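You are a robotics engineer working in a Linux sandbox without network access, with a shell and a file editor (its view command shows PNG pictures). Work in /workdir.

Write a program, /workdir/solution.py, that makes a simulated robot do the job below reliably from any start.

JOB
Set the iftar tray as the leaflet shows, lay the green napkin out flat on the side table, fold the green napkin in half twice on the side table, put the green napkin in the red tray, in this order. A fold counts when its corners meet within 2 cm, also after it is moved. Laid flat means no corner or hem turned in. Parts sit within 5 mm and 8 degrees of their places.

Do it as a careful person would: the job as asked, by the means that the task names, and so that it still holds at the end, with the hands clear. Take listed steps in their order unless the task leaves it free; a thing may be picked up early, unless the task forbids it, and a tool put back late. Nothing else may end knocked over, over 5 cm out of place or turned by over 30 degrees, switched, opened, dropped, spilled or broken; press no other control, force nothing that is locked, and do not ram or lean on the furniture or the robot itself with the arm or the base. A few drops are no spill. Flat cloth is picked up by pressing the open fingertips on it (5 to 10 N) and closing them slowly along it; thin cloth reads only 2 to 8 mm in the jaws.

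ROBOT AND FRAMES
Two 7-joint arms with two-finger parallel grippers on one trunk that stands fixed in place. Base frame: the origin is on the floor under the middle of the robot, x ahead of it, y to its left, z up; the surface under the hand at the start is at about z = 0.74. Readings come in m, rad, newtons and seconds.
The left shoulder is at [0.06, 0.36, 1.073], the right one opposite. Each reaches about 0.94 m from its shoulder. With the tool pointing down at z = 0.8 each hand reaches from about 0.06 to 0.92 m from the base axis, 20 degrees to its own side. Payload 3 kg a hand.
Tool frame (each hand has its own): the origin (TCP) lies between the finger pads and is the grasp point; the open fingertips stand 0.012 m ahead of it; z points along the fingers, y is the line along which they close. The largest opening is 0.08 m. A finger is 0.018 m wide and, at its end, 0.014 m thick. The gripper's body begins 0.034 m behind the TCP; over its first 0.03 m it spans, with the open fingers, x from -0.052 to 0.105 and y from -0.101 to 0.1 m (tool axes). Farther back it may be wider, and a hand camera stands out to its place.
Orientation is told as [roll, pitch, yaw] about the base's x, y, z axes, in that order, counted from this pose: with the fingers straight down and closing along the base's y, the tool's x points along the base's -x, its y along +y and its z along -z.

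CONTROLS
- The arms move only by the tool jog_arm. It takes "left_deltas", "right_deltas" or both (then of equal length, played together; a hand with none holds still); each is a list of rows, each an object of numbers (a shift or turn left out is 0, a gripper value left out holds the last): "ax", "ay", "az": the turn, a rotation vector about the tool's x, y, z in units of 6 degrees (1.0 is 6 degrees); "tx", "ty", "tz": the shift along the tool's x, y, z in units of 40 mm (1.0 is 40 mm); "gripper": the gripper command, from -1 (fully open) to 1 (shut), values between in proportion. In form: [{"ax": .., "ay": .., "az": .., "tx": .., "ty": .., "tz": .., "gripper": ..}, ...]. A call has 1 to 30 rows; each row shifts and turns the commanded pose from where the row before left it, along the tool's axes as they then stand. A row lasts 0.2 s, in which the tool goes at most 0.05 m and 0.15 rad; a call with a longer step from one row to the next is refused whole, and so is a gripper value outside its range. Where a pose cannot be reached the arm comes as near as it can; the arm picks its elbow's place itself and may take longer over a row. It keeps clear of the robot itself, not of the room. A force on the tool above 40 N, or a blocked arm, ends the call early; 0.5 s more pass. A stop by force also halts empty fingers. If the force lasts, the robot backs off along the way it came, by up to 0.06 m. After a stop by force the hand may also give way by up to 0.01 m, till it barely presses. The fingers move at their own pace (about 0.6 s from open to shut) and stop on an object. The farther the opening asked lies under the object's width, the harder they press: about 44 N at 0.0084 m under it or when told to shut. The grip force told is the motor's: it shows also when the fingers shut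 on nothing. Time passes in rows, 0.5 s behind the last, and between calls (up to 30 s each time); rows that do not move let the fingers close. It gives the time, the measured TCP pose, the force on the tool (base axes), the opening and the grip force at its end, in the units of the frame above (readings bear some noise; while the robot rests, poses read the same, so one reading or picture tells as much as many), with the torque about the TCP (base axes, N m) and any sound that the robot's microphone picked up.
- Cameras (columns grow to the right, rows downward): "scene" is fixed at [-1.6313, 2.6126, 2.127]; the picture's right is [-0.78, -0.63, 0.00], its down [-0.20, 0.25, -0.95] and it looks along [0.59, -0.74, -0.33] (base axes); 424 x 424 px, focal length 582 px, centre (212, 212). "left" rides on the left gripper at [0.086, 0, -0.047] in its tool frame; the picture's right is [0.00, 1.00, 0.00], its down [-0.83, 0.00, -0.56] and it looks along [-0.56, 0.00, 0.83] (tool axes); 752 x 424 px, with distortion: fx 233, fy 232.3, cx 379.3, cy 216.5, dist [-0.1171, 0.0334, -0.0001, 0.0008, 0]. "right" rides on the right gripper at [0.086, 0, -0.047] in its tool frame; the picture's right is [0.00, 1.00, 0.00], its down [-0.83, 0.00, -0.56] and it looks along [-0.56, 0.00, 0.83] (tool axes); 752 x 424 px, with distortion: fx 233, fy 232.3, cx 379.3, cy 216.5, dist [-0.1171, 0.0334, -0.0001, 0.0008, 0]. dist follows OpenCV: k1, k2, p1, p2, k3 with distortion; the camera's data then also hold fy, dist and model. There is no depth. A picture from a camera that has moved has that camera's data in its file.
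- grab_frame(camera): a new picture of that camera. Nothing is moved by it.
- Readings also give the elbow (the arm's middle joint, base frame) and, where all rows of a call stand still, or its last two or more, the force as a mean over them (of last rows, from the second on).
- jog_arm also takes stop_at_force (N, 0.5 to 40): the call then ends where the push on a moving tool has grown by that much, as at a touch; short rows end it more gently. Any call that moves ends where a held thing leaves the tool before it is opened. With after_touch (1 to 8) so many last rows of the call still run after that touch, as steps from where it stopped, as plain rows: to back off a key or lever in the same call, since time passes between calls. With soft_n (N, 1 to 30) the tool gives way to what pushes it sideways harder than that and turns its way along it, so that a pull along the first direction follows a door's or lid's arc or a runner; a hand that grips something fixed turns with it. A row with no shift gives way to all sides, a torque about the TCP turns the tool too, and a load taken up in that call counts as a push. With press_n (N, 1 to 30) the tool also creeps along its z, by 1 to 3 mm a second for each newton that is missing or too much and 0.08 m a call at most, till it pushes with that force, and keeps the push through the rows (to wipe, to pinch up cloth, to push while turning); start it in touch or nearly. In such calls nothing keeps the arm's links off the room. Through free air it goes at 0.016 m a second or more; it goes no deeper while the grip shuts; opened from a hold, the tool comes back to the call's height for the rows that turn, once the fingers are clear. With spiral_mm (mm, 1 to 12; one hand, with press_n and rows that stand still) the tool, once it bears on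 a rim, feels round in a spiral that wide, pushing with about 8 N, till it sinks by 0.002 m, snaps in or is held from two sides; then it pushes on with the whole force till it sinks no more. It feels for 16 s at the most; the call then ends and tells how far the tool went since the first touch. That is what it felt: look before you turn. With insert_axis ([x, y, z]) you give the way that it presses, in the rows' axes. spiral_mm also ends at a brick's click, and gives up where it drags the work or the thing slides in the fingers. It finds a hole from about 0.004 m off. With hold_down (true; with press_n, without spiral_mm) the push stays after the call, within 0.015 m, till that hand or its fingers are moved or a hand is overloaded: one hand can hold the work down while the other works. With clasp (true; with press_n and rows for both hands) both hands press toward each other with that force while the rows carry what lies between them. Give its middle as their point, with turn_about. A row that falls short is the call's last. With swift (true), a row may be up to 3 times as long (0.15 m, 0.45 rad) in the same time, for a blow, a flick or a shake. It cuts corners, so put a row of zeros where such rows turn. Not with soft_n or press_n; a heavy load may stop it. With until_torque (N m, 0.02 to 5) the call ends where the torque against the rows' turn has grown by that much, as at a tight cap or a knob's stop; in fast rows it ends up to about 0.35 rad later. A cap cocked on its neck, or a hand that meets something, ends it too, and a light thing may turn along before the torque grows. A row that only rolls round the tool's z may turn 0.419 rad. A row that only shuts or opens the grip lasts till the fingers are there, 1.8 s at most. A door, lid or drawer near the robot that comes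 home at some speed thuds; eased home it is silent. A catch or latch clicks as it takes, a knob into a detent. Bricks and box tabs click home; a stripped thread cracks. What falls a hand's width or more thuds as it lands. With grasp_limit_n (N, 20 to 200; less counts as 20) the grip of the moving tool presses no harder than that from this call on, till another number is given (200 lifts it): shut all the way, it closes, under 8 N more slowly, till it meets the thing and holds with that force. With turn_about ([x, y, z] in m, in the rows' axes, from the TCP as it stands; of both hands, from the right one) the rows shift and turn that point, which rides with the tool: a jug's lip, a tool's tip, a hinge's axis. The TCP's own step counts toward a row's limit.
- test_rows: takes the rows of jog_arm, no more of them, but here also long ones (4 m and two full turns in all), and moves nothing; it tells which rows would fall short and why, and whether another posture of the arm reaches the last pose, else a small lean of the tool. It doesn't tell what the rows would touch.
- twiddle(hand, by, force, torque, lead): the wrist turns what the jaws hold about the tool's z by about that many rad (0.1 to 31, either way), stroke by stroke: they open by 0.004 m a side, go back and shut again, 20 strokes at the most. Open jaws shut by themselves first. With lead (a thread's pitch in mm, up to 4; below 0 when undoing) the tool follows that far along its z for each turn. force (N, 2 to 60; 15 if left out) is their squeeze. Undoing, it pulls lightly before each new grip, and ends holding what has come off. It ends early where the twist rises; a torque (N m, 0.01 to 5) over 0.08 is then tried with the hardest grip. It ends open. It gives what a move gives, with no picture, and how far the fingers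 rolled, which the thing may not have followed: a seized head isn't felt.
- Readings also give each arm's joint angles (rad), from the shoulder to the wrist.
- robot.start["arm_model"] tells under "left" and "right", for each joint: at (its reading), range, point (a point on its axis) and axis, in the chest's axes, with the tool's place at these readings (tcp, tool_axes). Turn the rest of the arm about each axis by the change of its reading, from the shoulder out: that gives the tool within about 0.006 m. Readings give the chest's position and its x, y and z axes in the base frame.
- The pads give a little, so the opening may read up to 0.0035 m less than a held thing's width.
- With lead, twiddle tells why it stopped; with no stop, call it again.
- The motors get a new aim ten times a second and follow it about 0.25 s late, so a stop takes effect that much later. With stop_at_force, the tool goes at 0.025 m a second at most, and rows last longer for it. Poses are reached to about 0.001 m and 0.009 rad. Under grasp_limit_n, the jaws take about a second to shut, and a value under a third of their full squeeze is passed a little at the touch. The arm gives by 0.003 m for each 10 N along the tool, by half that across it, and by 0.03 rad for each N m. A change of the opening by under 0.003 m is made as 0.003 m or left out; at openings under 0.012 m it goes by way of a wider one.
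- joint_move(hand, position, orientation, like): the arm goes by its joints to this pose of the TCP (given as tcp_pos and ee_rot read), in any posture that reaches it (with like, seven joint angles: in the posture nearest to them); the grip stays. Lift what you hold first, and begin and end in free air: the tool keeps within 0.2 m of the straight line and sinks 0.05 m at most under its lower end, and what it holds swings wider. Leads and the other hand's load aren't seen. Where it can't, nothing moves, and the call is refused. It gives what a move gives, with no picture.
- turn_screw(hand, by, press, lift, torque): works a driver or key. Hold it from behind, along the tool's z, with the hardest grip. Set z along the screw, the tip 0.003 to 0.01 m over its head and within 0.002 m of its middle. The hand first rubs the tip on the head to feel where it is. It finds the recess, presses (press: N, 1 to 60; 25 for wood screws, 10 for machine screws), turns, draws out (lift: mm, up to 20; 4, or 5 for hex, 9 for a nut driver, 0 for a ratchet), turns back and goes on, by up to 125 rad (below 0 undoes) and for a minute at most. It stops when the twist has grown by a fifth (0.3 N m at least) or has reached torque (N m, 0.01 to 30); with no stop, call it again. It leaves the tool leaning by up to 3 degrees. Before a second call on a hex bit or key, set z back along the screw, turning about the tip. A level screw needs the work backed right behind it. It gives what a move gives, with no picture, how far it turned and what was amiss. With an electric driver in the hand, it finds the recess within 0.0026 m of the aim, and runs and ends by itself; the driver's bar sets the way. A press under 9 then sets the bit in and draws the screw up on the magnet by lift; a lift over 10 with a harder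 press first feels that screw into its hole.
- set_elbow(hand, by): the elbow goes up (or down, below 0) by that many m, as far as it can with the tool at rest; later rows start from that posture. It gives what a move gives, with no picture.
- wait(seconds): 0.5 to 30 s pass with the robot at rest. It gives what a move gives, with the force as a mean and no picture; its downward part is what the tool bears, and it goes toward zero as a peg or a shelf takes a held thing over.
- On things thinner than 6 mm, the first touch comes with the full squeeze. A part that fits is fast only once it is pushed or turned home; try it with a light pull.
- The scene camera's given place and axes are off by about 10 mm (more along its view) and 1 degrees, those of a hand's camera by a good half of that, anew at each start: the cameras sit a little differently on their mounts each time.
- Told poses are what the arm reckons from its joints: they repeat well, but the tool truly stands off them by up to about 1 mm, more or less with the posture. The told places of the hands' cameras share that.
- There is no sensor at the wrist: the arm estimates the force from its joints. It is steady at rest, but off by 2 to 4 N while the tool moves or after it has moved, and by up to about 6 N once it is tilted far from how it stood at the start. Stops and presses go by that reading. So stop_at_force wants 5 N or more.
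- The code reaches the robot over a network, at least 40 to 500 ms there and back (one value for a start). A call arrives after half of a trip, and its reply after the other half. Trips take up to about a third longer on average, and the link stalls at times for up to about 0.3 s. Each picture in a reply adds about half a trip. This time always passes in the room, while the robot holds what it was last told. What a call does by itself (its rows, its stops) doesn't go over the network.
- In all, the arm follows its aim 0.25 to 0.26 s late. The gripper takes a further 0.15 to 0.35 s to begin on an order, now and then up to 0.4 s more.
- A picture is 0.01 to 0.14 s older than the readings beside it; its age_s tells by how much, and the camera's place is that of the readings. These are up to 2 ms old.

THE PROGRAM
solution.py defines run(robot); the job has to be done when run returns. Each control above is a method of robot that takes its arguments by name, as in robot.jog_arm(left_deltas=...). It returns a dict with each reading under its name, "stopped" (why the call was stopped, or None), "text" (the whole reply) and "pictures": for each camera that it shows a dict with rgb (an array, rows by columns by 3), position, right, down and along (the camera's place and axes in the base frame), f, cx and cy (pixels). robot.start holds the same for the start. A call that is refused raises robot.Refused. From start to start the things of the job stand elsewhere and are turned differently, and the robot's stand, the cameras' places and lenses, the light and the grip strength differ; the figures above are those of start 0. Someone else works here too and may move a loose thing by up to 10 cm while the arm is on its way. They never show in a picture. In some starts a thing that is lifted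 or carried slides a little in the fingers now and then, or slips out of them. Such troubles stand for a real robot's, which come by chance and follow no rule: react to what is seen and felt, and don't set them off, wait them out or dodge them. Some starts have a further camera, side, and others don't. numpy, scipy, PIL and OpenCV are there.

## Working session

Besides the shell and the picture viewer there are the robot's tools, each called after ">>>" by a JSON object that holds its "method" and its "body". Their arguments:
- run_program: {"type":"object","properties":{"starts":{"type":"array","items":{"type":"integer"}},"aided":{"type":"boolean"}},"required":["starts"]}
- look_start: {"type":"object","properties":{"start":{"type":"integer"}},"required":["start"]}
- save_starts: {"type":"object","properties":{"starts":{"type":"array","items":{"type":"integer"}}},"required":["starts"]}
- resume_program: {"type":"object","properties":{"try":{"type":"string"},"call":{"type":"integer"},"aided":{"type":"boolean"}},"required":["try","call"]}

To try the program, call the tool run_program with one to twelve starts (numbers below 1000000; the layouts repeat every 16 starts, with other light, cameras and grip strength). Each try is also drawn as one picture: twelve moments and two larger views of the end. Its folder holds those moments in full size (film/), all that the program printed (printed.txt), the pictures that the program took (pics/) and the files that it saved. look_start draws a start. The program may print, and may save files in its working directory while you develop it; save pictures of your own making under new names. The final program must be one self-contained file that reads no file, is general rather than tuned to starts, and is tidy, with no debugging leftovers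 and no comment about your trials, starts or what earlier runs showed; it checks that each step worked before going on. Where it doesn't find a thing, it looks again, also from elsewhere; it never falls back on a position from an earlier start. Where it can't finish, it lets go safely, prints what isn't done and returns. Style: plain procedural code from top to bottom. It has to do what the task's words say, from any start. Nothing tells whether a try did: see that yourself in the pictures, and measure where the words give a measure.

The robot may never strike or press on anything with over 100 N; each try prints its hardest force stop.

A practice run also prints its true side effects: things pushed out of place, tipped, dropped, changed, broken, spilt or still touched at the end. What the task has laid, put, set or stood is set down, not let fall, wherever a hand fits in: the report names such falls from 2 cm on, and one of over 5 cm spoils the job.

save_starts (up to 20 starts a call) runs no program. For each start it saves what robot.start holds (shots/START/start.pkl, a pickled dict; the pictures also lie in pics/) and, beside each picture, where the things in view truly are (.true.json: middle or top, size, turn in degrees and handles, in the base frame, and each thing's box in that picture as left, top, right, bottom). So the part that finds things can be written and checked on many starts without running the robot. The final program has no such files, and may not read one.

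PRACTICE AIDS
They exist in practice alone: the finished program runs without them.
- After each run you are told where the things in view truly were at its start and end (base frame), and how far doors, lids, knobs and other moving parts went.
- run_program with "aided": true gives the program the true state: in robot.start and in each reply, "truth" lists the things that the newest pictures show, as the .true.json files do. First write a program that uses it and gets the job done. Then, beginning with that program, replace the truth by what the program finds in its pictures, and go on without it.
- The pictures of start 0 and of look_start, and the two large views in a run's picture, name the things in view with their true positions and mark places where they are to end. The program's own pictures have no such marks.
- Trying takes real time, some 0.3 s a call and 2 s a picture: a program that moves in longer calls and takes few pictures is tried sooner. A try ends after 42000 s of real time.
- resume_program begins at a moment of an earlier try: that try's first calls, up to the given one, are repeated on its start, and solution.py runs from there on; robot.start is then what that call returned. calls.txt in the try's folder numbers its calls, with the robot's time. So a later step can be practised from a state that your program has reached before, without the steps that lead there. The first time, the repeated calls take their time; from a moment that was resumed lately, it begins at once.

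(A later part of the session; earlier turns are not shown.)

```bash
cd /workdir && cat src/c_tray.py src/d_room.py
```

```text
# ---------------------------------------------------------------- the tray and its two rings

TRAY_Z = 0.744
RING_RADIUS = 0.0338
# Places on the tray as the leaflet shows it from above: x to the right, y toward the rings.
BOWL_RING = np.array([-0.046, 0.096])
GLASS_RING = np.array([0.052, 0.096])
FREE_END = np.array([0.0, -0.055])
TRAY_HALF = np.array([0.11, 0.16])


def is_red(rgb):
    r, g, b = np.moveaxis(rgb.astype(np.float32), -1, 0)
    return (r > 1.22 * g + 4) & (g - b < 0.36 * (r - g) + 0.12 * g)


def yellowness(view):
    if "yellowness" not in view:
        rgb = view["rgb"].astype(np.float32)
        view["yellowness"] = rgb[..., 1] - rgb[..., 2]
    return view["yellowness"]


def circle(count):
    return direction(np.arange(count) * 360.0 / count).T


def ring_kernel(radius, width, cell):
    """Answers to a thin bright circle, and not to the edge of a disc."""
    reach = int((radius + 4 * width) / cell)
    off = (np.hypot(*np.mgrid[-reach:reach + 1, -reach:reach + 1]) * cell - radius) / width
    kernel = (1 - off ** 2) * np.exp(-off ** 2 / 2)
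    return ((kernel - kernel.mean()) / np.abs(kernel).sum()).astype(np.float32)


def peaks(score, count, spacing):
    """The cells of the highest local maxima, best first."""
    cells = np.argwhere((score == ndimage.maximum_filter(score, spacing)) & (score > 0))
    return [tuple(c) for c in cells[np.argsort(-score[tuple(cells.T)])[:count]]]


def ring_pixels(view, centre, reach=0.007):
    """Pixels on the middle line of the printed ring near centre."""
    radii = RING_RADIUS + np.arange(-reach - 0.003, reach + 0.00301, 0.00025)
    spokes = circle(72)
    pixels = project(view, raised(centre + spokes[:, None] * radii[None, :, None], TRAY_Z))
    ridge = -ndimage.gaussian_filter1d(sample(yellowness(view), pixels), 5, axis=1, order=2, mode="nearest") * 25
    top = ridge[:, 12:-12].argmax(1) + 12
    rows = np.arange(len(spokes))
    colours = sample(view["rgb"], pixels).astype(np.float32)
    good = is_red(colours[:, :6].mean(1)) & is_red(colours[:, -6:].mean(1)) & sample(clear_pixels(view), pixels).all(1)
    good &= ridge[rows, top] > max(3.0, 0.4 * np.percentile(ridge[rows, top], 75))
    return pixels[rows, top][good]


def fit_circle(points, start, radius):
    return least_squares(lambda c: np.linalg.norm(points - c, axis=1) - radius, start, loss="soft_l1", f_scale=0.001).x


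def rings_in(view):
    """Centres of the printed rings that the view shows, and the red cells around them."""
    middle = camera_pose(view)[0][:2]
    grid = plan_grid(middle - 0.55, middle + 0.55, 0.002)
    rgb, valid = plan_of(view, grid, TRAY_Z)
    red = is_red(cv2.blur(rgb, (3, 3))) & valid
    score = cv2.filter2D((rgb[..., 1] - rgb[..., 2]) * valid, -1, ring_kernel(RING_RADIUS, 0.003, 0.002))
    score *= cv2.blur(red.astype(np.float32), (17, 17)) > 0.6
    rings = []
    for cell in peaks(score, 4, 25):
        pixels = ring_pixels(view, grid[cell])
        if len(pixels) >= 36:
            rings.append(fit_circle(on_plane(view, pixels, TRAY_Z), grid[cell], RING_RADIUS))
    return rings, grid[red]


def placed(frame, points):
    """Base xy of points given in a frame (x, y, heading of its first axis)."""
    return frame[:2] + np.asarray(points) @ np.array([direction(frame[2]), direction(frame[2] + 90)])


def within(frame, points):
    return (np.asarray(points) - frame[:2]) @ np.array([direction(frame[2]), direction(frame[2] + 90)]).T


def tray_from_rings(view):
    """The frame of the empty tray, or None if the view does not show both rings."""
    rings, red = rings_in(view)
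    best, most = None, 3000
    for bowl in rings:
        for glass in rings:
            if abs(np.linalg.norm(glass - bowl) - (GLASS_RING - BOWL_RING)[0]) < 0.012:
                frame = np.array([0.0, 0.0, heading(glass - bowl)])
                frame[:2] = (bowl + glass) / 2 - placed(frame, (BOWL_RING + GLASS_RING) / 2)
                inside = (np.abs(within(frame, red)) < TRAY_HALF).all(1).sum()
                if inside > most:
                    best, most = frame, inside
    return best


def fit_mount(hand, views, tray):
    """Fit the camera's mount and the tray's frame to the rings in the views. Gives the frame and the misfit."""
    seen = []
    for view in views:
        for centre in rings_in(view)[0]:
            ring = min((BOWL_RING, GLASS_RING), key=lambda r: np.linalg.norm(placed(tray, r) - centre))
            seen.append((view, ring, ring_pixels(view, centre)))
    if len(seen) < 6:
        return tray, np.inf

    def misfit(x):
        S["mount"][hand] = x[:6].copy()
        radii = [np.linalg.norm(on_plane(view, pixels, TRAY_Z) - placed(x[6:], ring), axis=1) for view, ring, pixels in seen]
        return np.concatenate([np.concatenate(radii) - RING_RADIUS, np.repeat(0.01 * x[:6], 25)])

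    fit = least_squares(misfit, np.r_[S["mount"][hand], tray], loss="soft_l1", f_scale=0.0005, x_scale=[0.01] * 8 + [1])
    return fit.x[6:], float(np.sqrt(np.mean(misfit(fit.x) ** 2)))


# ---------------------------------------------------------------- the leaflet, and room for the hands

LEAFLET_LEAN = np.radians(28)
# The red patches in the leaflet's lower row of panels: across the sheet, and up along it.
LEAFLET_PATCHES = ([(0.116, 0.019), (0.187, 0.019), (0.187, 0.122), (0.116, 0.122)],
                   [(0.028, 0.112), (0.096, 0.104), (0.073, 0.035), (0.006, 0.045)],
                   [(-0.198, 0.014), (-0.078, 0.014), (-0.078, 0.06), (-0.19, 0.06)],
                   [(-0.078, 0.014), (0.0, 0.014), (0.0, 0.03), (-0.078, 0.03)])
SHOULDER = {"left": np.array([0.06, 0.36, 1.073]), "right": np.array([0.06, -0.36, 1.073])}


def on_leaflet(frame, grid):
    """Base points of sheet points (up, across); the frame lies in the middle of the sheet's foot."""
    xy = placed(frame, np.stack([grid[..., 1], grid[..., 0] * np.sin(LEAFLET_LEAN)], -1))
    return np.concatenate([xy, TABLE_Z + grid[..., :1] * np.cos(LEAFLET_LEAN)], -1)


def find_leaflet(view):
    """The leaflet's frame and how well it matches the view (1 at best)."""
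    cell = 0.005
    model = np.zeros((27, 85), np.float32)
    for patch in LEAFLET_PATCHES:
        cv2.fillPoly(model, [np.round((np.array(patch) + [0.21, 0]) / cell).astype(np.int32)], 1)
    rgb = cv2.blur(view["rgb"], (3, 3)).astype(np.float32)
    red = np.where(clear_pixels(view), is_red(rgb) & (rgb[..., 0] > 1.3 * rgb[..., 1]), 0.4).astype(np.float32)
    grid = plan_grid([0, -0.65], [0.134, 0.65], cell)
    best, best_match = None, -1.0
    for x in np.arange(0.52, 0.96, 0.008):
        for yaw in np.arange(-123.0, -56.0, 3.0):
            frame = np.array([x, view["position"][1], yaw])
            match = cv2.matchTemplate(sample(red, project(view, on_leaflet(frame, grid))), model, cv2.TM_CCOEFF_NORMED)[0]
            if match.max() > best_match:
                best, best_match = np.r_[placed(frame, [grid[0, match.argmax() + 42, 1], 0]), yaw], match.max()
    return best, best_match


def note_leaflet(frame):
    sheet = on_leaflet(frame, plan_grid([0, -0.215], [0.305, 0.216], 0.01)).reshape(-1, 3)
    stand = raised(placed(frame, plan_grid([-0.215, 0], [0.216, 0.2], 0.01).reshape(-1, 2)), TABLE_Z + 0.003)
    S["leaflet"] = frame
    S["obstacles"]["leaflet"] = np.vstack([sheet, stand])


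def note_tray(frame):
    cells = plan_grid(-TRAY_HALF, TRAY_HALF + 0.001, 0.005).reshape(-1, 2)
    rim = cells[(np.abs(cells) > TRAY_HALF - 0.006).any(1)]
    S["tray"] = frame
    S["obstacles"]["tray"] = raised(placed(frame, rim), TABLE_Z + 0.016)


def hand_boxes(opening):
    """The hand as boxes (low corner, high corner) in its tool frame; the fingers come first."""
    half = opening / 2
    return np.array([[[-0.009, half, -0.01], [0.009, half + 0.014, TIP]],
                     [[-0.009, -half - 0.014, -0.01], [0.009, -half, TIP]],
                     [[-0.011, half + 0.003, -0.034], [0.011, half + 0.026, -0.01]],
                     [[-0.011, -half - 0.026, -0.034], [0.011, -half - 0.003, -0.01]],
                     [[-0.026, -0.103, -0.11], [0.026, 0.103, -0.034]],
                     [[-0.052, -0.02, -0.11], [-0.026, 0.02, -0.034]],
                     [[0.026, -0.025, -0.1], [0.106, 0.025, -0.034]],
                     [[-0.055, -0.06, -0.3], [0.06, 0.06, -0.09]]])


def clearance(place, axes, opening=MAX_GAP, ignore=()):
    """The least distance of the hand in this pose from the known things, the wall and, fingers aside, the table."""
    boxes = hand_boxes(opening)
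    body = place + np.vstack([box_corners(*box.T) for box in boxes[4:]]) @ axes.T
    least = min(0.1, body[:, 2].min() - TABLE_Z, body[:, 1].min() - S["wall"])
    for name, points in S["obstacles"].items():
        near = points[np.abs(points - place).max(1) < 0.33]
        if name not in ignore and len(near):
            local = ((near - place) @ axes)[:, None]
            outside = np.maximum(boxes[:, 0] - local, local - boxes[:, 1])
            least = min(least, (np.linalg.norm(np.maximum(outside, 0), axis=2) + np.minimum(outside.max(2), 0)).min())
    return least


def wrist_of(hand, place, axes):
    """The wrist's place from the shoulder in this pose, and its twist and its bend in degrees, with the elbow upright."""
    arm = place - 0.207 * axes[:, 2] - SHOULDER[hand]
    ahead = unit(at(arm, 0))
    outward = unit(ahead - axes[:, 2] * (ahead @ axes[:, 2]))
    wrist = arm - 0.088 * outward
    twist = heading([-outward @ axes[:, 0], -outward @ axes[:, 1]]) - (45 if hand == "right" else -45)
    slant = np.degrees(np.arccos(min((wrist @ wrist + 0.0476) / (0.786 * np.linalg.norm(wrist)), 1))) + 12
    return wrist, wrap(twist), heading([wrist @ ahead, wrist[2]]) - slant - heading([axes[:, 2] @ ahead, axes[2, 2]])


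def reach_margin(hand, place, axes):
    """How far the pose lies inside the arm's reach, in metres; below 0 it is out of reach."""
    wrist, twist, _ = wrist_of(hand, place, axes)
    return min(0.705 - np.linalg.norm(wrist), np.linalg.norm(wrist) - 0.2, (148 - abs(twist)) * 0.003)


def in_reach(hand, place, axes):
    """The pose at place, leaned toward or away from the shoulder as little as the arm needs."""
    place = np.asarray(place, float)
    hinge = np.cross(place - SHOULDER[hand], UP)
    leaned = (turn(hinge, lean) @ axes for lean in sorted(range(-45, 46, 3), key=abs))
    return place, next((a for a in leaned if reach_margin(hand, place, a) > 0), axes)


def viewing_pose(target, yaw, pitch, distance):
    """The pose in which the camera sees target from that distance, well clear of the fingers."""
    axes = attitude(yaw, pitch)
    sight = axes @ np.array([-np.sin(np.radians(42)), 0, np.cos(np.radians(42))])
    return target - distance * sight - axes @ CAMERA_PLACE, axes


def way_is_clear(hand, start, goal, opening=MAX_GAP, ignore=(), margin=0.012):
    first, last = angles_of(hand, start[1]), angles_of(hand, goal[1])
    count = int(max(np.linalg.norm(goal[0] - start[0]) / 0.02, np.abs(last - first).sum() / 10)) + 2
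    return all(clearance(start[0] + part * (goal[0] - start[0]), axes_of(first + part * (last - first)), opening, ignore) > margin
               for part in np.linspace(0, 1, count)[1:-1])


def route(hand, goal, lowest=0.0, opening=MAX_GAP, ignore=()):
    """Poses that lead to goal: up as far as is needed, across, and down."""
    start = pose(hand)
    for back in (0.0, 0.08):
        for z in np.arange(max(lowest, min(start[0][2], goal[0][2])), 1.06, 0.02):
            path = [(at(p, max(z, p[2])), axes) for p, axes in (start, goal)]
            if back:
                path[1:1] = [(p - [back if p[0] > 0.45 else 0, 0, 0], axes) for p, axes in path]
            if all(way_is_clear(hand, a, b, opening, ignore) for a, b in zip(path, path[1:])):
                return path + [goal]
    return [(at(p, max(1.06, p[2])), axes) for p, axes in (start, goal)] + [goal]


def look_at(hand, target, yaw, pitch=25.0, distance=0.24):
    """A view of target from about the asked side, or None if the hand finds no room for it."""
    for more_yaw in (0, 20, -20, 45, -45):
        for more_pitch, farther in ((0, 0), (0, 0.04), (-15, 0.02), (-15, 0.07), (-30, 0.05), (-30, 0.12), (-40, 0.16)):
            goal = viewing_pose(target, yaw + more_yaw, max(pitch + more_pitch, -20), distance + farther)
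            if reach_margin(hand, *goal) > 0 and clearance(*goal) > 0.025:
                path = {hand: route(hand, goal)}
                if feasible(path):
                    follow(path, opening=MAX_GAP)
                    return look(hand)
    return None


def bearing(hand, xy):
    return heading(np.asarray(xy)[:2] - SHOULDER[hand][:2])


def swing_to(hand, place, axes):
    """Go to a pose in free air by the joints, ending with the elbow upright."""
    swing, twist = np.radians([bearing(hand, place - 0.2 * axes[:, 2]), angles_of(hand, axes)[0]]) * (1 if hand == "left" else -1)
    S["reading"] = S["robot"].joint_move(
        hand=hand, position=place.tolist(), orientation=Rotation.from_matrix(axes @ TOOL_DOWN).as_euler("xyz").tolist(),
        like=[-swing, 0.0, 0.0, 2.2, 0.0, 1.0, twist - swing])
    require(not S["reading"]["stopped"], "a move by the joints was stopped")


def straighten(hand):
    """Stand the elbow of an empty, raised hand upright again, where it keeps off the wall and the other arm."""
    joints = S["reading"][hand + "_joint angles"]
    if pose(hand)[0][2] > 0.95 and (abs(joints[2]) > 0.5 or abs(joints[4]) > 1.5):
        attempt(swing_to, hand, *pose(hand))


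def travel(hand, goal, lowest=0.0, opening=MAX_GAP):
    """Take the empty hand to goal."""
    straighten(hand)
    follow({hand: route(hand, goal, lowest, opening)}, opening=opening)


def park(hand):
    """Take the empty hand out of the other's way."""
    y, yaw = (0.62, -45) if hand == "left" else (min(-0.38, S["tray"][1] - 0.36), 30)
    goal = np.array([0.42, y, 1.05]), attitude(yaw)
    if np.linalg.norm(pose(hand)[0] - goal[0]) > 0.02:
        place, axes = pose(hand)
        for z in (0.98, 0.93, 0.88):
            if place[2] > z - 0.01 or attempt(move, hand, *in_reach(hand, at(place, z), axes)):
                break
        if not attempt(travel, hand, goal, 1.0):
            require(pose(hand)[0][2] > 0.86, f"the {hand} arm is stuck")
            swing_to(hand, *goal)
    straighten(hand)


def calibrate(hand):
    """Look at the two rings from several sides and fit the camera's mount to them."""
    side = 1 if hand == "right" else -1
    target = at(placed(S["tray"], (BOWL_RING + GLASS_RING) / 2), TRAY_Z)
    views = [look_at(hand, target, bearing(hand, target) + side * yaw, pitch, distance)
             for yaw, pitch, distance in ((-50, 28, 0.25), (0, -5, 0.3), (55, 30, 0.34), (115, 20, 0.25))]
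    frame, misfit = fit_mount(hand, [view for view in views if view], S["tray"])
    return frame if misfit < 0.0007 else None


def find_tray(hand):
    """Find the empty tray from above, looking from further places if need be."""
    y = S["tray"][1] if "tray" in S else pose(hand)[0][1] + 0.05
    for x, aside in ((0.5, 0.0), (0.58, 0.1), (0.45, -0.1), (0.5, 0.2)):
        move(hand, [x, y + aside, 1.05], attitude(0, 20), opening=MAX_GAP)
        frame = tray_from_rings(look(hand))
        if frame is not None:
            note_tray(frame)
            return True
    return False


def locate_leaflet(hand):
    for aside in (0.0, 0.12, -0.12):
        move(hand, [0.53, S["tray"][1] + aside, 1.05], attitude(0, -12))
        frame, match = find_leaflet(look(hand))
        if match > 0.55:
            note_leaflet(frame)
            return True
    return False
```

```bash
cd /workdir && cat src/h_napkin.py src/i_air.py; cat exp/common.py; cat build.sh
```

```text
# ---------------------------------------------------------------- seeing the napkin

NAPKIN = 0.30
CHECK = 0.029         # from stripe to stripe of its pattern; a stripe runs along each hem
CLOTH_CELL = 0.001


def napkin_in(view, middle, z=TABLE_Z + 0.002):
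    """The napkin's outline (counter-clockwise from above) and the plan it was taken from, or None."""
    grid = plan_grid(middle - 0.36, middle + 0.36, CLOTH_CELL)
    rgb, valid = plan_of(view, grid, z)
    red, green, blue = np.moveaxis(cv2.GaussianBlur(rgb, (0, 0), 0.8), -1, 0)
    greenness = (green - red) / (green + 15)
    plain = np.median(greenness[valid & (np.abs(greenness) < 0.2)])
    mask = ((greenness > plain + 0.12) & (green > blue) & valid).astype(np.uint8)
    mask &= cv2.dilate(cv2.erode((greenness > plain + 0.22).astype(np.uint8), np.ones((5, 5))), np.ones((41, 41)))
    mask = cv2.morphologyEx(mask, cv2.MORPH_OPEN, np.ones((3, 3)))
    mask = cv2.morphologyEx(mask, cv2.MORPH_CLOSE, cv2.getStructuringElement(cv2.MORPH_ELLIPSE, (21, 21)))
    contour = max(cv2.findContours(mask, cv2.RETR_EXTERNAL, cv2.CHAIN_APPROX_NONE)[0], key=cv2.contourArea, default=None)
    if contour is None or cv2.contourArea(contour) * CLOTH_CELL ** 2 < 0.004:
        return None
    filled = cv2.fillPoly(np.zeros_like(mask), [contour], 1)
    outline = grid[contour[:, 0, 1], contour[:, 0, 0]]
    if cv2.contourArea(outline.astype(np.float32), oriented=True) < 0:
        outline = outline[::-1]
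    hidden = cv2.erode(valid.astype(np.uint8), np.ones((7, 7)), borderValue=0) == 0
    return {"outline": outline, "middle": grid[filled > 0].mean(0), "area": filled.sum() * CLOTH_CELL ** 2,
            "whole": not (hidden & (filled > 0)).any(), "origin": grid[0, 0], "light": np.log(rgb[..., 0] + 20)}


def weave_at(napkin, xy):
    """The checked pattern round xy as a complex number: its clearness, and four times its heading."""
    cells = (xy + plan_grid([-0.02, -0.02], [0.02, 0.02], CLOTH_CELL) - napkin["origin"]) / CLOTH_CELL
    light = cv2.GaussianBlur(sample(napkin["light"], cells[..., ::-1]), (0, 0), 1.2)
    slope = np.gradient(light, axis=0) + 1j * np.gradient(light, axis=1)
    return (np.abs(slope) ** 2 * np.exp(4j * np.angle(slope))).sum() / ((np.abs(slope) ** 2).sum() + 1e-9)


def depth_in(napkin, xy):
    """How far xy lies inside the outline."""
    return cv2.pointPolygonTest(napkin["outline"].astype(np.float32), tuple(map(float, xy)), True)


def corners_of(napkin):
    """Tips of the outline, those most like a flat corner first, each with the heading of its diagonal."""
    outline, tips = napkin["outline"], []
    for i in range(0, len(outline), 2):
        sides = unit(outline[(i + 40) % len(outline)] - outline[i]), unit(outline[i - 40] - outline[i])
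        inward = left_of(unit(sides[0] - sides[1]))
        if inward @ sides[0] > 0.3:
            weave = -weave_at(napkin, outline[i] + 0.04 * inward) * np.exp(-4j * np.radians(heading(inward)))
            tips.append((inward @ sides[0], weave, outline[i], heading(inward) + np.angle(weave, deg=True) / 4))
    tips = [tip for tip in tips if all(tip[0] >= other[0] or np.linalg.norm(tip[2] - other[2]) > 0.03 for other in tips)]
    return [tip[2:] for tip in sorted(tips, key=lambda tip: abs(tip[0] - 0.7) - tip[1].real)]


def rectangle_of(napkin):
    """The least rectangle round the outline: its frame, its sides, and how far the outline stays from its corners."""
    centre, sides, angle = cv2.minAreaRect((napkin["outline"] / CLOTH_CELL).astype(np.float32))
    frame, sides = np.r_[np.array(centre) * CLOTH_CELL, angle], np.array(sides) * CLOTH_CELL
    if sides[0] < sides[1]:
        frame[2], sides = angle - 90, sides[::-1]
    corners = placed(frame, np.array([[1, 1], [-1, 1], [-1, -1], [1, -1]]) * sides / 2)
    return frame, sides, np.linalg.norm(napkin["outline"][:, None] - corners, axis=2).min(0)


def lies_as(napkin, length, width, slack):
    """Whether the napkin fills a rectangle of these sides right into its corners."""
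    _, sides, missing = rectangle_of(napkin)
    return np.abs(sides - [length, width]).max() < slack and missing.max() < slack + 0.003 and napkin["area"] > 0.9 * length * width


def edge_toward(napkin, way):
    """The middle of the napkin's side that faces this way, its outward direction, and how far off the other side is."""
    frame, sides, _ = rectangle_of(napkin)
    quarter = round((heading(way) - frame[2]) / 90)
    outward = direction(frame[2] + 90 * quarter)
    return frame[:2] + outward * sides[quarter % 2] / 2, outward, sides[quarter % 2]


def halfway(napkin, xy, way):
    """The napkin's middle on the line through xy along way, from its outline and its middle stripe."""
    local = within(np.r_[xy, heading(way)], napkin["outline"])
    ends = local[np.abs(local[:, 1]) < 0.004, 0]
    middle = (ends.min() + ends.max()) / 2
    strip = plan_grid([-1.5 * CHECK, -0.008], [1.5 * CHECK, 0.008], CLOTH_CELL)
    cells = (placed(np.r_[xy + middle * way, heading(way)], strip) - napkin["origin"]) / CLOTH_CELL
    light = sample(napkin["light"], cells[..., ::-1]).mean(1)
    stripe = np.angle((light - light.mean()) @ np.exp(2j * np.pi * strip[:, 0, 0] / CHECK)) * CHECK / (2 * np.pi)
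    return xy + (middle + 0.6 * stripe) * way


def see_napkin(hand, middle, z=TABLE_Z + 0.002):
    """Look down on the napkin, from new places until it is wholly in the picture."""
    napkin, axes = None, attitude(-90 if hand == "left" else 90, 18)
    for aside in ([0, 0], [0, 0.15], [0.15, 0], [-0.15, 0], [0, -0.15], [0, -0.3]):
        spot = napkin["middle"] if napkin else middle + aside
        camera = at(np.clip(spot, [0.36, -1], [0.62, 1]) + 0.04 * axes[:2, 0], 1.1)
        travel(hand, in_reach(hand, camera - axes @ CAMERA_PLACE, axes), 0.9)
        napkin = napkin_in(look(hand), spot, z)
        if napkin and napkin["whole"]:
            break
    require(napkin, "the napkin is not to be seen")
    return napkin


# ---------------------------------------------------------------- seeing the hanging napkin

def cloth_pixels(view):
    """1 where the picture shows the napkin."""
    if "cloth" not in view:
        red, green, blue = np.moveaxis(cv2.GaussianBlur(view["rgb"].astype(np.float32), (0, 0), 0.8), -1, 0)
        greenness = (green - red) / (green + 15)
        plain = np.median(greenness[np.abs(greenness) < 0.15])
        mask = ((greenness > plain + 0.14) & (green > 1.08 * blue)).astype(np.uint8)
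        mask = cv2.morphologyEx(mask, cv2.MORPH_OPEN, np.ones((2, 2)))
        mask = cv2.morphologyEx(mask, cv2.MORPH_CLOSE, cv2.getStructuringElement(cv2.MORPH_ELLIPSE, (21, 21)))
        view["cloth"] = cv2.fillPoly(mask, cv2.findContours(mask, cv2.RETR_EXTERNAL, cv2.CHAIN_APPROX_SIMPLE)[0], 1)
        view["paleness"] = -greenness
        view["off_cloth"] = ndimage.distance_transform_edt(1 - view["cloth"]).astype(np.float32) * clear_pixels(view)
    return view["cloth"]


def off_cloth(views, points):
    """How far each point lies outside the napkin's outline in the view that shows it farthest out, in metres."""
    points = np.asarray(points)
    rows = np.resize(points.reshape(-1, 3), (points.size // 3000 + 1, 1000, 3))
    farthest = 0
    for view in views:
        cloth_pixels(view)
        depth = (rows - camera_pose(view)[0]) @ camera_pose(view)[1][:, 2]
        farthest = np.maximum(farthest, sample(view["off_cloth"], project(view, rows)) * depth / view["f"])
    return farthest.ravel()[:points.size // 3].reshape(points.shape[:-1])


def hull_of(views, low, high, cell):
    """The points of a box that no view shows to be free of cloth."""
    points = np.stack(np.meshgrid(*(np.arange(a, b, cell) for a, b in zip(low, high)), indexing="ij"), -1).reshape(-1, 3)
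    for view in views:
        points = points[off_cloth([view], points) < 0.004] if len(points) else points
    shown = sum(sample(cloth_pixels(view), project(view, points[:32000, None]))[:, 0] for view in views) if len(points) else 0
    return points[:32000][shown > len(views) / 2].reshape(-1, 3)


def wing_axes(places):
    """Corners under a hand at the origin, with the ways up their hems and along their wings.

    A place is x, y, the distance from the hand, the wing's heading, and the hem's slant within the wing."""
    corners = np.column_stack([places[:, :2], -np.sqrt(places[:, 2] ** 2 - (places[:, :2] ** 2).sum(1))])
    wings = raised(direction(places[:, 3]).T, 0)
    ups = -corners / places[:, 2:3] + places[:, 4:5] * wings
    ups /= np.linalg.norm(ups, axis=1, keepdims=True)
    wings -= ups * (wings * ups).sum(1, keepdims=True)
    return corners, ups, wings / np.linalg.norm(wings, axis=1, keepdims=True)


def corner_match(views, places):
    """How well the views show at each place both sets of stripes, ending as they do at a corner."""
    corners, ups, wings = wing_axes(places)
    up, along = 0.005 + CHECK / 4 * np.arange(-4, 10), 0.005 + CHECK / 4 * np.arange(-4, 7)
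    points = corners[:, None, None] + up[:, None, None] * ups[:, None, None] + along[:, None] * wings[:, None, None]
    stripes = np.array([3.0, -1, -1, -1] * 3)
    match = 0
    for view in views:
        pixels = project(view, points.reshape(len(places), -1, 3))
        pale = sample(view["paleness"], pixels).reshape(points.shape[:3])
        spread = pale[:, 4:, 4:].std((1, 2)) + 0.02
        fit = 1
        for rows in (pale, pale.swapaxes(1, 2)):
            pattern = stripes[:rows.shape[1] - 4] - stripes[:rows.shape[1] - 4].mean()
            strength = pattern @ rows[:, 4:] / (len(pattern) * pattern.std())
            fit = fit * np.maximum(strength[:, 5:8].mean(1) - np.maximum(strength[:, :3].mean(1), 0), 0) / spread
        match = match + fit
    return match


def wing_in(views):
    """The freest side corner of a napkin that hangs by a corner from the origin: worth, place and way along its wing."""
    def outside(places, up, along):
        corners, ups, wings = wing_axes(places)
        return off_cloth(views, corners + up * ups + along * wings)

    def worth(places):
        free = np.minimum(outside(places, 0.02, -0.012), outside(places, -0.012, 0.005))
        edged = np.clip(free / 0.01, 0, 1) * (outside(places, 0.012, 0.012) < 0.005)
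        return edged * corner_match(views, places)

    across = np.arange(-0.12, 0.12, 0.004)
    places = np.stack(np.meshgrid(across, across, 0.25, np.arange(0, 360, 15.0), 0), -1).reshape(-1, 5)
    places = places[outside(places, 0.005, 0.008) < 0.005]
    places = places[(outside(places, 0.005, 0.04) < 0.008) & (outside(places, 0.01, -0.012) > 0.003)]
    places = np.vstack([places + [0, 0, more, 0, 0] for more in np.arange(0, 0.05, 0.004)])
    places = places[(outside(places, 0.012, 0.012) < 0.005) & (outside(places, -0.012, 0.005) > 0.002)][:30000]
    if not len(places):
        return 0.0, None, None
    chance = np.random.default_rng(0)
    for keep, scatter in ((200, 1.0), (60, 0.7), (20, 0.4)):
        places = places[np.argsort(-worth(places))[:keep]]
        steps = chance.normal(size=(25 * len(places), 5)) * [0.0025, 0.0025, 0.0025, 8, 0.08]
        places = np.vstack([places, np.repeat(places, 25, 0) + scatter * steps])
    best = places[[worth(places).argmax()]]
    corners, _, wings = wing_axes(best)
    return worth(best)[0], corners[0], wings[0]


def lowest_tip(views, top):
    """The lowest corner of the napkin that hangs from top, the way from it into the cloth and its plane's heading, or None."""
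    hull = hull_of(views, top - [0.15, 0.15, 0.46], top + [0.15, 0.15, -0.12], 0.006)
    if len(hull) < 50:
        return None
    tip = hull[hull[:, 2] < hull[:, 2].min() + 0.01].mean(0)
    for _ in range(2):
        way = unit(hull[np.linalg.norm(hull - tip, axis=1) < 0.06].mean(0) - tip)
        ends = []
        for view in views:
            here, beyond = project(view, [tip, tip - 0.01 * way])
            pixels = np.argwhere(cloth_pixels(view))[:, ::-1] - here
            ends.append(here + pixels[(pixels @ unit(beyond - here) - 0.6 * np.linalg.norm(pixels, axis=1)).argmax()])
        tip = least_squares(lambda p: np.ravel([project(view, p) for view in views]) - np.ravel(ends), tip, loss="cauchy", f_scale=4).x
    section = hull[np.abs(np.linalg.norm(hull - tip, axis=1) - 0.04) < 0.008]
    if len(section) < 5:
        return None
    way = unit(section.mean(0) - tip)
    return tip - 0.006 * way, way, heading(np.linalg.eigh(np.cov(section[:, :2].T))[1][:, 1])


import pickle, time, builtins, sys, traceback
np.set_printoptions(precision=4,suppress=True,linewidth=200)
cv2.setNumThreads(1)
_f=open('log.txt','w'); _p=open('log.pkl','wb')
def print(*a,**k):
    k.pop('flush',None); builtins.print(*a,**k,file=_f,flush=True)
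def tr(name):
    return [t for t in S.get('truth',[]) if t['name']==name]
def _truth(r):
    if r.get('truth'):
        names={t['name'] for t in r['truth']}
        S['truth']=[t for t in S.get('truth',[]) if t['name'] not in names]+r['truth']
def look(hand,tag=''):
    r=S['robot'].grab_frame(camera=hand); _truth(r)
    v=dict(r['pictures'][hand],hand=hand,tool=pose(hand),gap=gap(hand))
    S['npic']=S.get('npic',-1)+1
    who='/'.join(f.name for f in traceback.extract_stack()[:-1] if f.name in globals() and f.name not in('run','main','_run'))
    pickle.dump(dict(v,rgb=cv2.imencode('.png',v['rgb'])[1],truth=r.get('truth'),poses={h:pose(h) for h in HANDS},tag=tag or who,n=S['npic'],mount={h:m.copy() for h,m in S['mount'].items()},state={k:S[k] for k in ('tray','leaflet','table','board','things') if k in S}),_p); _p.flush()
    print(f"  [pic {S['npic']} {hand} call {S['robot'].n} t {S['reading']['time']} {who}]")
    v['n']=S['npic']
    return v
def rep(h,tag=''):
    r=S['reading']; print(tag,'call',S['robot'].n,'t',r['time'],round(time.time()-S['t0']),r['stopped'],pose(h)[0],angles_of(h,pose(h)[1]).round(1),'F',force(h),'gap',gap(h),r[h+'_finger_force'],flush=True)
def nap():
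    n=tr('green napkin')[0]; print('   napkin',n['own_corners'],n['lies_open'],n['top_z']); return np.array(n['own_corners']),np.array(n['centre'])
def keep(name):
    pickle.dump({k:v for k,v in S.items() if k not in('robot','reading','t0','npic')},open(f'{name}.pkl','wb'))
def restore(path):
    S.update(pickle.load(open('/workdir/runs/'+path+'.pkl','rb')))
class Wrap:
    def __init__(s,r): s.r=r; s.n=0
    def __getattr__(s,k):
        a=getattr(s.r,k)
        if k in('start','Refused'): return a
        def f(**kw):
            s.n+=1; r=a(**kw); _truth(r)
            extra=[l for l in r['text'].split('\n') if not l.startswith(('time','left_','right_','chest','head pan','taken','left joints','right joints','stops so far'))]
            if extra and 'every row is in reach' not in r['text']: print('    !',s.n,k,' | '.join(extra)[:300])
            if 'right_elbow' in r and r['right_elbow'][1]<min(-0.47,S.get('elb',0)-0.01): S['elb']=r['right_elbow'][1]; print('    elbow',s.n,r['right_elbow'],[f.name for f in traceback.extract_stack()][-6:-2])
            return r
        return f
_run=globals().get('run')
def run(robot):
    robot=Wrap(robot)
    S.update(robot=robot,reading=robot.start,truth=robot.start.get('truth',[]),t0=time.time(),mount={h:np.zeros(6) for h in HANDS},obstacles={},wall=-1.0)
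    try: (globals().get('main') or _run)(robot)
    except Exception as e: print("EXC",repr(e),[(f.name,f.lineno) for f in traceback.extract_tb(e.__traceback__)][1:])
_TRAYS=np.array([[.552,-.247],[.529,-.245],[.491,-.283],[.422,-.032],[.424,-.219],[.45,-.042],[.49,-.126],[.411,-.118],[.537,-.228],[.464,.047],[.423,-.036],[.448,-.175],[.42,-.087],[.542,-.252],[.447,-.12],[.434,-.162]])
def layout():
    c=[t for t in tr('red tray') if 'centre' in t][0]['centre']; return int(np.linalg.norm(_TRAYS-c[:2],axis=1).argmin())
import os
START=int(os.getcwd().split('start')[-1]) if 'start' in os.getcwd() else -1
def spy(name,after=None):
    f=globals()[name]
    def g(*a,**k):
        short=lambda x:'{..}' if isinstance(x,dict) else '[..]' if isinstance(x,list) and x and isinstance(x[0],dict) else np.round(x,4) if isinstance(x,float) else x
        r=f(*a,**k); print(f"{name} call {S['robot'].n} t {S['reading']['time']}:",*[short(x) for x in a],'->',short(r))
        if after: after(r,*a)
        return r
    globals()[name]=g
def true_room():
    T=[t for t in tr('red tray') if 'centre' in t][0]; note_tray(np.r_[T['centre'][:2],T['yaw']])
    L=tr('iftar tray leaflet')[0]; note_leaflet(np.r_[placed(np.r_[L['centre'][:2],L['yaw']],[0,-0.096]),L['yaw']])
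    tb=tr('side table')[0]['top']; S['table']=(tb[0]-0.4,tb[1]+0.61); S['wall']=tb[1]-0.61
RUNNO=int(os.path.basename(os.getcwd())[:3]) if 'start' in os.getcwd() else -1
def seen(n,*a):
    F,sd,ms=rectangle_of(n); print('   area',round(n['area']/0.09,3),n['whole'],F.round(3),(sd*1000).round(),(ms*1000).round())
    if tr('green napkin'):
        C,c=nap(); print('   dist',sorted(int(1000*np.linalg.norm(a-b)) for a,b in itertools.combinations(C,2)))
def rel(r,*a):
    if tr('green napkin'):
        C=np.array(tr('green napkin')[0]['own_corners']); print('   rel',((C-pose('left')[0])@turn(UP,angles_of('left',pose('left')[1])[0])*1000).round().astype(int).tolist())
def spy_cloth():
    spy('see_napkin',seen); spy('pinch',lambda r,P:[rep(h,'   ') for h in P]); spy('lowest_tip',lambda *a:tr('green napkin') and nap()); spy('wing_in',rel)
    spy('shut_on_cloth',lambda r,h:rep(h,'   '))
    for n in ('lift_napkin','take_lowest_corner','take_side_corner','lay_flat','fold_once','fold_again','draw_into_tray','free_the_hands'): spy(n,lambda *a,n=n:keep(n+str(S['robot'].n)))
def jts(tag=''):
    print('   joints',tag,*[np.round(S['reading'][h+'_joint angles'],2) for h in HANDS],*[np.round(S['reading'][h+'_elbow'],2) for h in HANDS])
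def held(way,tag=''):
    C=np.array(tr('green napkin')[0]['own_corners']); m=(pose('left')[0]+pose('right')[0])/2
    L=np.column_stack([(C-m)[:,:2]@way,(C-m)[:,:2]@left_of(way),C[:,2]-TABLE_Z])
    print('  ',tag,'call',S['robot'].n,'h',int(1000*(m[2]-TABLE_Z)),(L*1000).round().astype(int).tolist(),'top',tr('green napkin')[0]['top_z'],[gap(h) for h in HANDS])
#!/bin/sh
cd /workdir; cat src/*.py exp/common.py exp/$1.py > solution.py; python3 -m py_compile solution.py
```

```bash
cd /workdir && cat exp/e15.py exp/e18.py exp/e13.py; cat dev.py sheet.py zoom.py z2.py; head -c 3000 runs/065_start3/log.txt
```

```text
class Enough(Exception): pass
def main(robot):
    global spread,follow,shut_on_cloth
    restore('037_start3/lay_flat128'); spy_cloth()
    def spread(*a): raise Enough
    f0=follow; s0=shut_on_cloth
    def follow(P,**k):
        if k.get('step')!=0.023: return f0(P,**k)
        f0(P,**k); held(TOWARD_ROBOT,'laid')
    def shut_on_cloth(h):
        look(h); r=s0(h); look(h); nap(); return r
    done=set(); see_to_napkin(done); print('DONE',done)
def main(robot):
    restore('047_start3/fold_once25')
    p0,A0=pose('left'); a0=angles_of('left',A0)[0]; R=.132; O=p0[:2]-R*direction(a0)
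    def show(tag,pic='left'):
        if pic: look(pic)
        C=np.array(tr('green napkin')[0]['own_corners']); L=1000*np.column_stack([within(np.r_[O,a0],C[:,:2]),C[:,2]-.74])
        print(tag,L.round().astype(int).tolist(),'ang',[round(-heading(l)) for l in L],[int(1000*np.linalg.norm(a-b)) for a,b in itertools.combinations(C,2)],gap('left'))
    H={62:[.02,.085,.118,.07,.015],63:[.03,.11,.13,.08,.015],64:[.015,.07,.115,.11,.015]}[RUNNO]
    Q=lambda a,r,z:(at(O+r*direction(a0-a),z),attitude(a0-a))
    for A in (range(0,81,10),range(90,141,10),range(150,181,10)):
        follow({'left':[Q(a,np.sqrt(R*R-h*h),.757+h) for a in A for h in [np.interp(a,[0,30,80,140,180],H)]]},step=.02); show(A[-1])
class Enough(Exception): pass
def main(robot):
    global RELEASE,spread,wing_in
    RELEASE=[10,-40,50,-90][START%4]
    true_room(); park('left'); calibrate('right'); park('right'); calibrate('left'); keep('cal'); print('cal',robot.n,'spot',choose_spot(),'release',RELEASE)
    w0=wing_in
    def wing_in(V):
        worth,c,w=w0(V)
        C=(np.array(tr('green napkin')[0]['own_corners'])-pose('left')[0])@turn(UP,angles_of('left',pose('left')[1])[0])
        if c is not None and np.linalg.norm(C-c,axis=1).min()>0.018: print('   WRONG',worth,c,w); worth=0
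        return worth,c,w
    spy_cloth(); s0=spread
    def spread(n,k):
        if S['reading']['time']>230: raise Enough
        s0(n,k)
    done=set(); see_to_napkin(done); print('DONE',done)
import sys,pickle,glob,time
for f in sorted(glob.glob('/workdir/src/*.py')): exec(compile(open(f).read(),f,'exec'))
np.set_printoptions(precision=4,suppress=True,linewidth=200)
PIX=0.0
def views(d,sel=None):
    if not d.startswith(('runs','/')): d='/workdir/runs/'+d
    f=open(f'{d}/log.pkl','rb'); V=[]
    while True:
        try: v=pickle.load(f)
        except Exception: break
        S['mount']=v['mount']
        if sel is None or (sel(v) if callable(sel) else v['n'] in sel):
            v['rgb']=cv2.imdecode(v['rgb'],1); V.append(v); S.update(v['state'])
    S.setdefault('obstacles',{}); S.setdefault('wall',-1.0)
    return V
def tru(V,name):
    for v in V:
        t=[t for t in v['truth'] if t['name']==name]
        if t: return t
def save(n,im):
    im=np.clip(im,0,255).astype(np.uint8)
    cv2.imwrite(f'/workdir/v/{n}.png',im[...,::-1] if im.ndim==3 else im)
def tile(ims,cols):
    ims=list(ims)
    while len(ims)%cols: ims.append(ims[0]*0)
    return np.vstack([np.hstack(ims[i:i+cols]) for i in range(0,len(ims),cols)])
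from dev import *
# sheet.py run cols scale [n n n | a-b]  -> v/a.png
d,cols,sc=sys.argv[1],int(sys.argv[2]),float(sys.argv[3])
sel=[]
for a in sys.argv[4:]: sel+=list(range(int(a.split('-')[0]),int(a.split('-')[-1])+1))
ims=[]
for v in views(d,sel or None):
    im=cv2.resize(v['rgb'][::-1,::-1],None,fx=sc,fy=sc,interpolation=cv2.INTER_AREA)
    cv2.putText(im,f"{v['n']} {v['hand'][0]}",(5,18),0,0.6,(255,255,0),2); ims.append(im)
save('a',tile(ims,cols))
from dev import *
# zoom.py run cols scale [pics]: crops below the fingers
d,cols,sc=sys.argv[1],int(sys.argv[2]),float(sys.argv[3]); sel=[]
for a in sys.argv[4:]: sel+=list(range(int(a.split('-')[0]),int(a.split('-')[-1])+1))
ims=[]
for r in d.split(','):
  for v in views(r,sel or None):
    im=cv2.resize(cv2.convertScaleAbs(v['rgb'][::-1,::-1][0:340,183:563],alpha=1.3),None,fx=sc,fy=sc,interpolation=cv2.INTER_AREA)
    cv2.putText(im,f"{v['n']} {v['hand'][0]}",(5,18),0,0.6,(255,255,0),2); ims.append(im)
save('a',tile(ims,cols))
from dev import *
ims=[]
for r in sys.argv[1].split(','):
  for v in views(r,[int(a) for a in sys.argv[3:]]):
    im=v['rgb'][::-1,::-1][30:170,303:443].astype(np.float32); im=255*(im/190).clip(0,1)**0.6
    ims.append(cv2.resize(im,None,fx=2,fy=2,interpolation=cv2.INTER_CUBIC))
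save('a',tile(ims,int(sys.argv[2])))
  [pic 0 left call 9 t 187.8 see_to_napkin/see_napkin]
see_napkin call 9 t 187.8: left [0.5175 0.2555] -> {..}
   area 0.977 True [0.528 0.308 1.736] [305. 301.] [ 9.  3. 10.  4.]
   napkin [[0.669, 0.462, 0.741], [0.366, 0.453, 0.741], [0.379, 0.153, 0.741], [0.683, 0.159, 0.741]] 0.98 0.748
   dist [300, 303, 303, 304, 423, 432]
pinch call 18 t 207.3: {..} -> None
    call 18 t 207.3 75 None [0.5173 0.4267 0.7731] [-86.7  -0.1   0.3] F [-0.7  0.4  0.5] gap 0.0021 10.1
    call 18 t 207.3 75 None [0.5316 0.1866 0.7725] [93.2 -0.3  0.2] F [ 0.2 -1.4 -0.8] gap 0.0021 9.8
   laid call 20 h 28 [[-136, -147, 2], [-134, -153, 1], [-134, 153, 1], [-132, 156, 1]] top 0.77 [0.0021, 0.0021]
fold_once call 23 t 218.0: {..} -> None
  [pic 1 left call 31 t 228.8 see_to_napkin/see_napkin]
see_napkin call 31 t 228.8: left [0.5299 0.3081] -> {..}
   area 0.518 True [ 0.46   0.279 90.   ] [307. 156.] [4. 1. 8. 7.]
   napkin [[0.536, 0.427, 0.742], [0.534, 0.433, 0.741], [0.534, 0.127, 0.741], [0.532, 0.124, 0.741]] 0.5 0.753
   dist [3, 6, 300, 303, 306, 309]
  [pic 2 left call 36 t 233.3 see_to_napkin/fold_again/take_edge/shut_on_cloth]
shut_on_cloth call 37 t 235.1: left -> False
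    call 37 t 235.1 151 None [0.3907 0.1575 0.7659] [-90.1   0.    0.3] F [-0.3  0.8  1.1] gap 0.0 23.7
  [pic 3 left call 38 t 235.1 see_to_napkin/fold_again/take_edge/shut_on_cloth]
   napkin [[0.536, 0.427, 0.742], [0.534, 0.433, 0.741], [0.534, 0.127, 0.741], [0.532, 0.124, 0.741]] 0.5 0.754
With the napkin: the fingers missed the folded edge.
free_the_hands call 48 t 245.7: -> None
  [pic 4 left call 51 t 249.4 see_to_napkin/see_napkin]
see_napkin call 51 t 249.4: left [0.46   0.2794] -> {..}
   area 0.512 True [ 0.461  0.279 90.   ] [306. 155.] [4. 2. 7. 7.]
   napkin [[0.536, 0.427, 0.742], [0.534, 0.433, 0.741], [0.534, 0.127, 0.741], [0.532, 0.124, 0.741]] 0.5 0.753
   dist [3, 6, 300, 303, 306, 309]
  [pic 5 left call 56 t 254.4 see_to_napkin/fold_again/take_edge/shut_on_cloth]
shut_on_cloth call 57 t 256.2: left -> False
    call 57 t 256.2 185 None [0.393  0.1571 0.7665] [-90.1  -0.1  -0.1] F [-1.4  2.6  1.7] gap 0.0 23.9
  [pic 6 left call 58 t 256.2 see_to_napkin/fold_again/take_edge/shut_on_cloth]
   napkin [[0.536, 0.427, 0.742], [0.534, 0.433, 0.741], [0.534, 0.127, 0.741], [0.532, 0.124, 0.741]] 0.5 0.753
With the napkin: the fingers missed the folded edge.
free_the_hands call 68 t 266.5: -> None
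  [pic 7 left call 71 t 269.4 see_to_napkin/see_napkin]
see_napkin call 71 t 269.4: left [0.461  0.2797] -> {..}
   area 0.512 True [ 0.461  0.279 89.793] [307. 155.] [4. 2. 7. 7.]
   napkin [[0.536, 0.427, 0.742], [0.534, 0.433, 0.741], [0.534, 0.127, 0.741], [0.532, 0.124, 0.741]] 0.5 0.753
   dist [3, 6, 300, 303, 306, 309]
  [pic 8 left call 76 t 273.9 see_to_napkin/fold_again/take_edge/shut_on_cloth]
shut_on_cloth call 77 t 275.4: left -> False
    call 77 t 275.4 216 None [0.3915 0.1575 0.7659] [-90.3  -0.3   0.1] F [-0.6  1.2  0.9] gap 0.0 24.1
  [pic 9 left call 78 t
```

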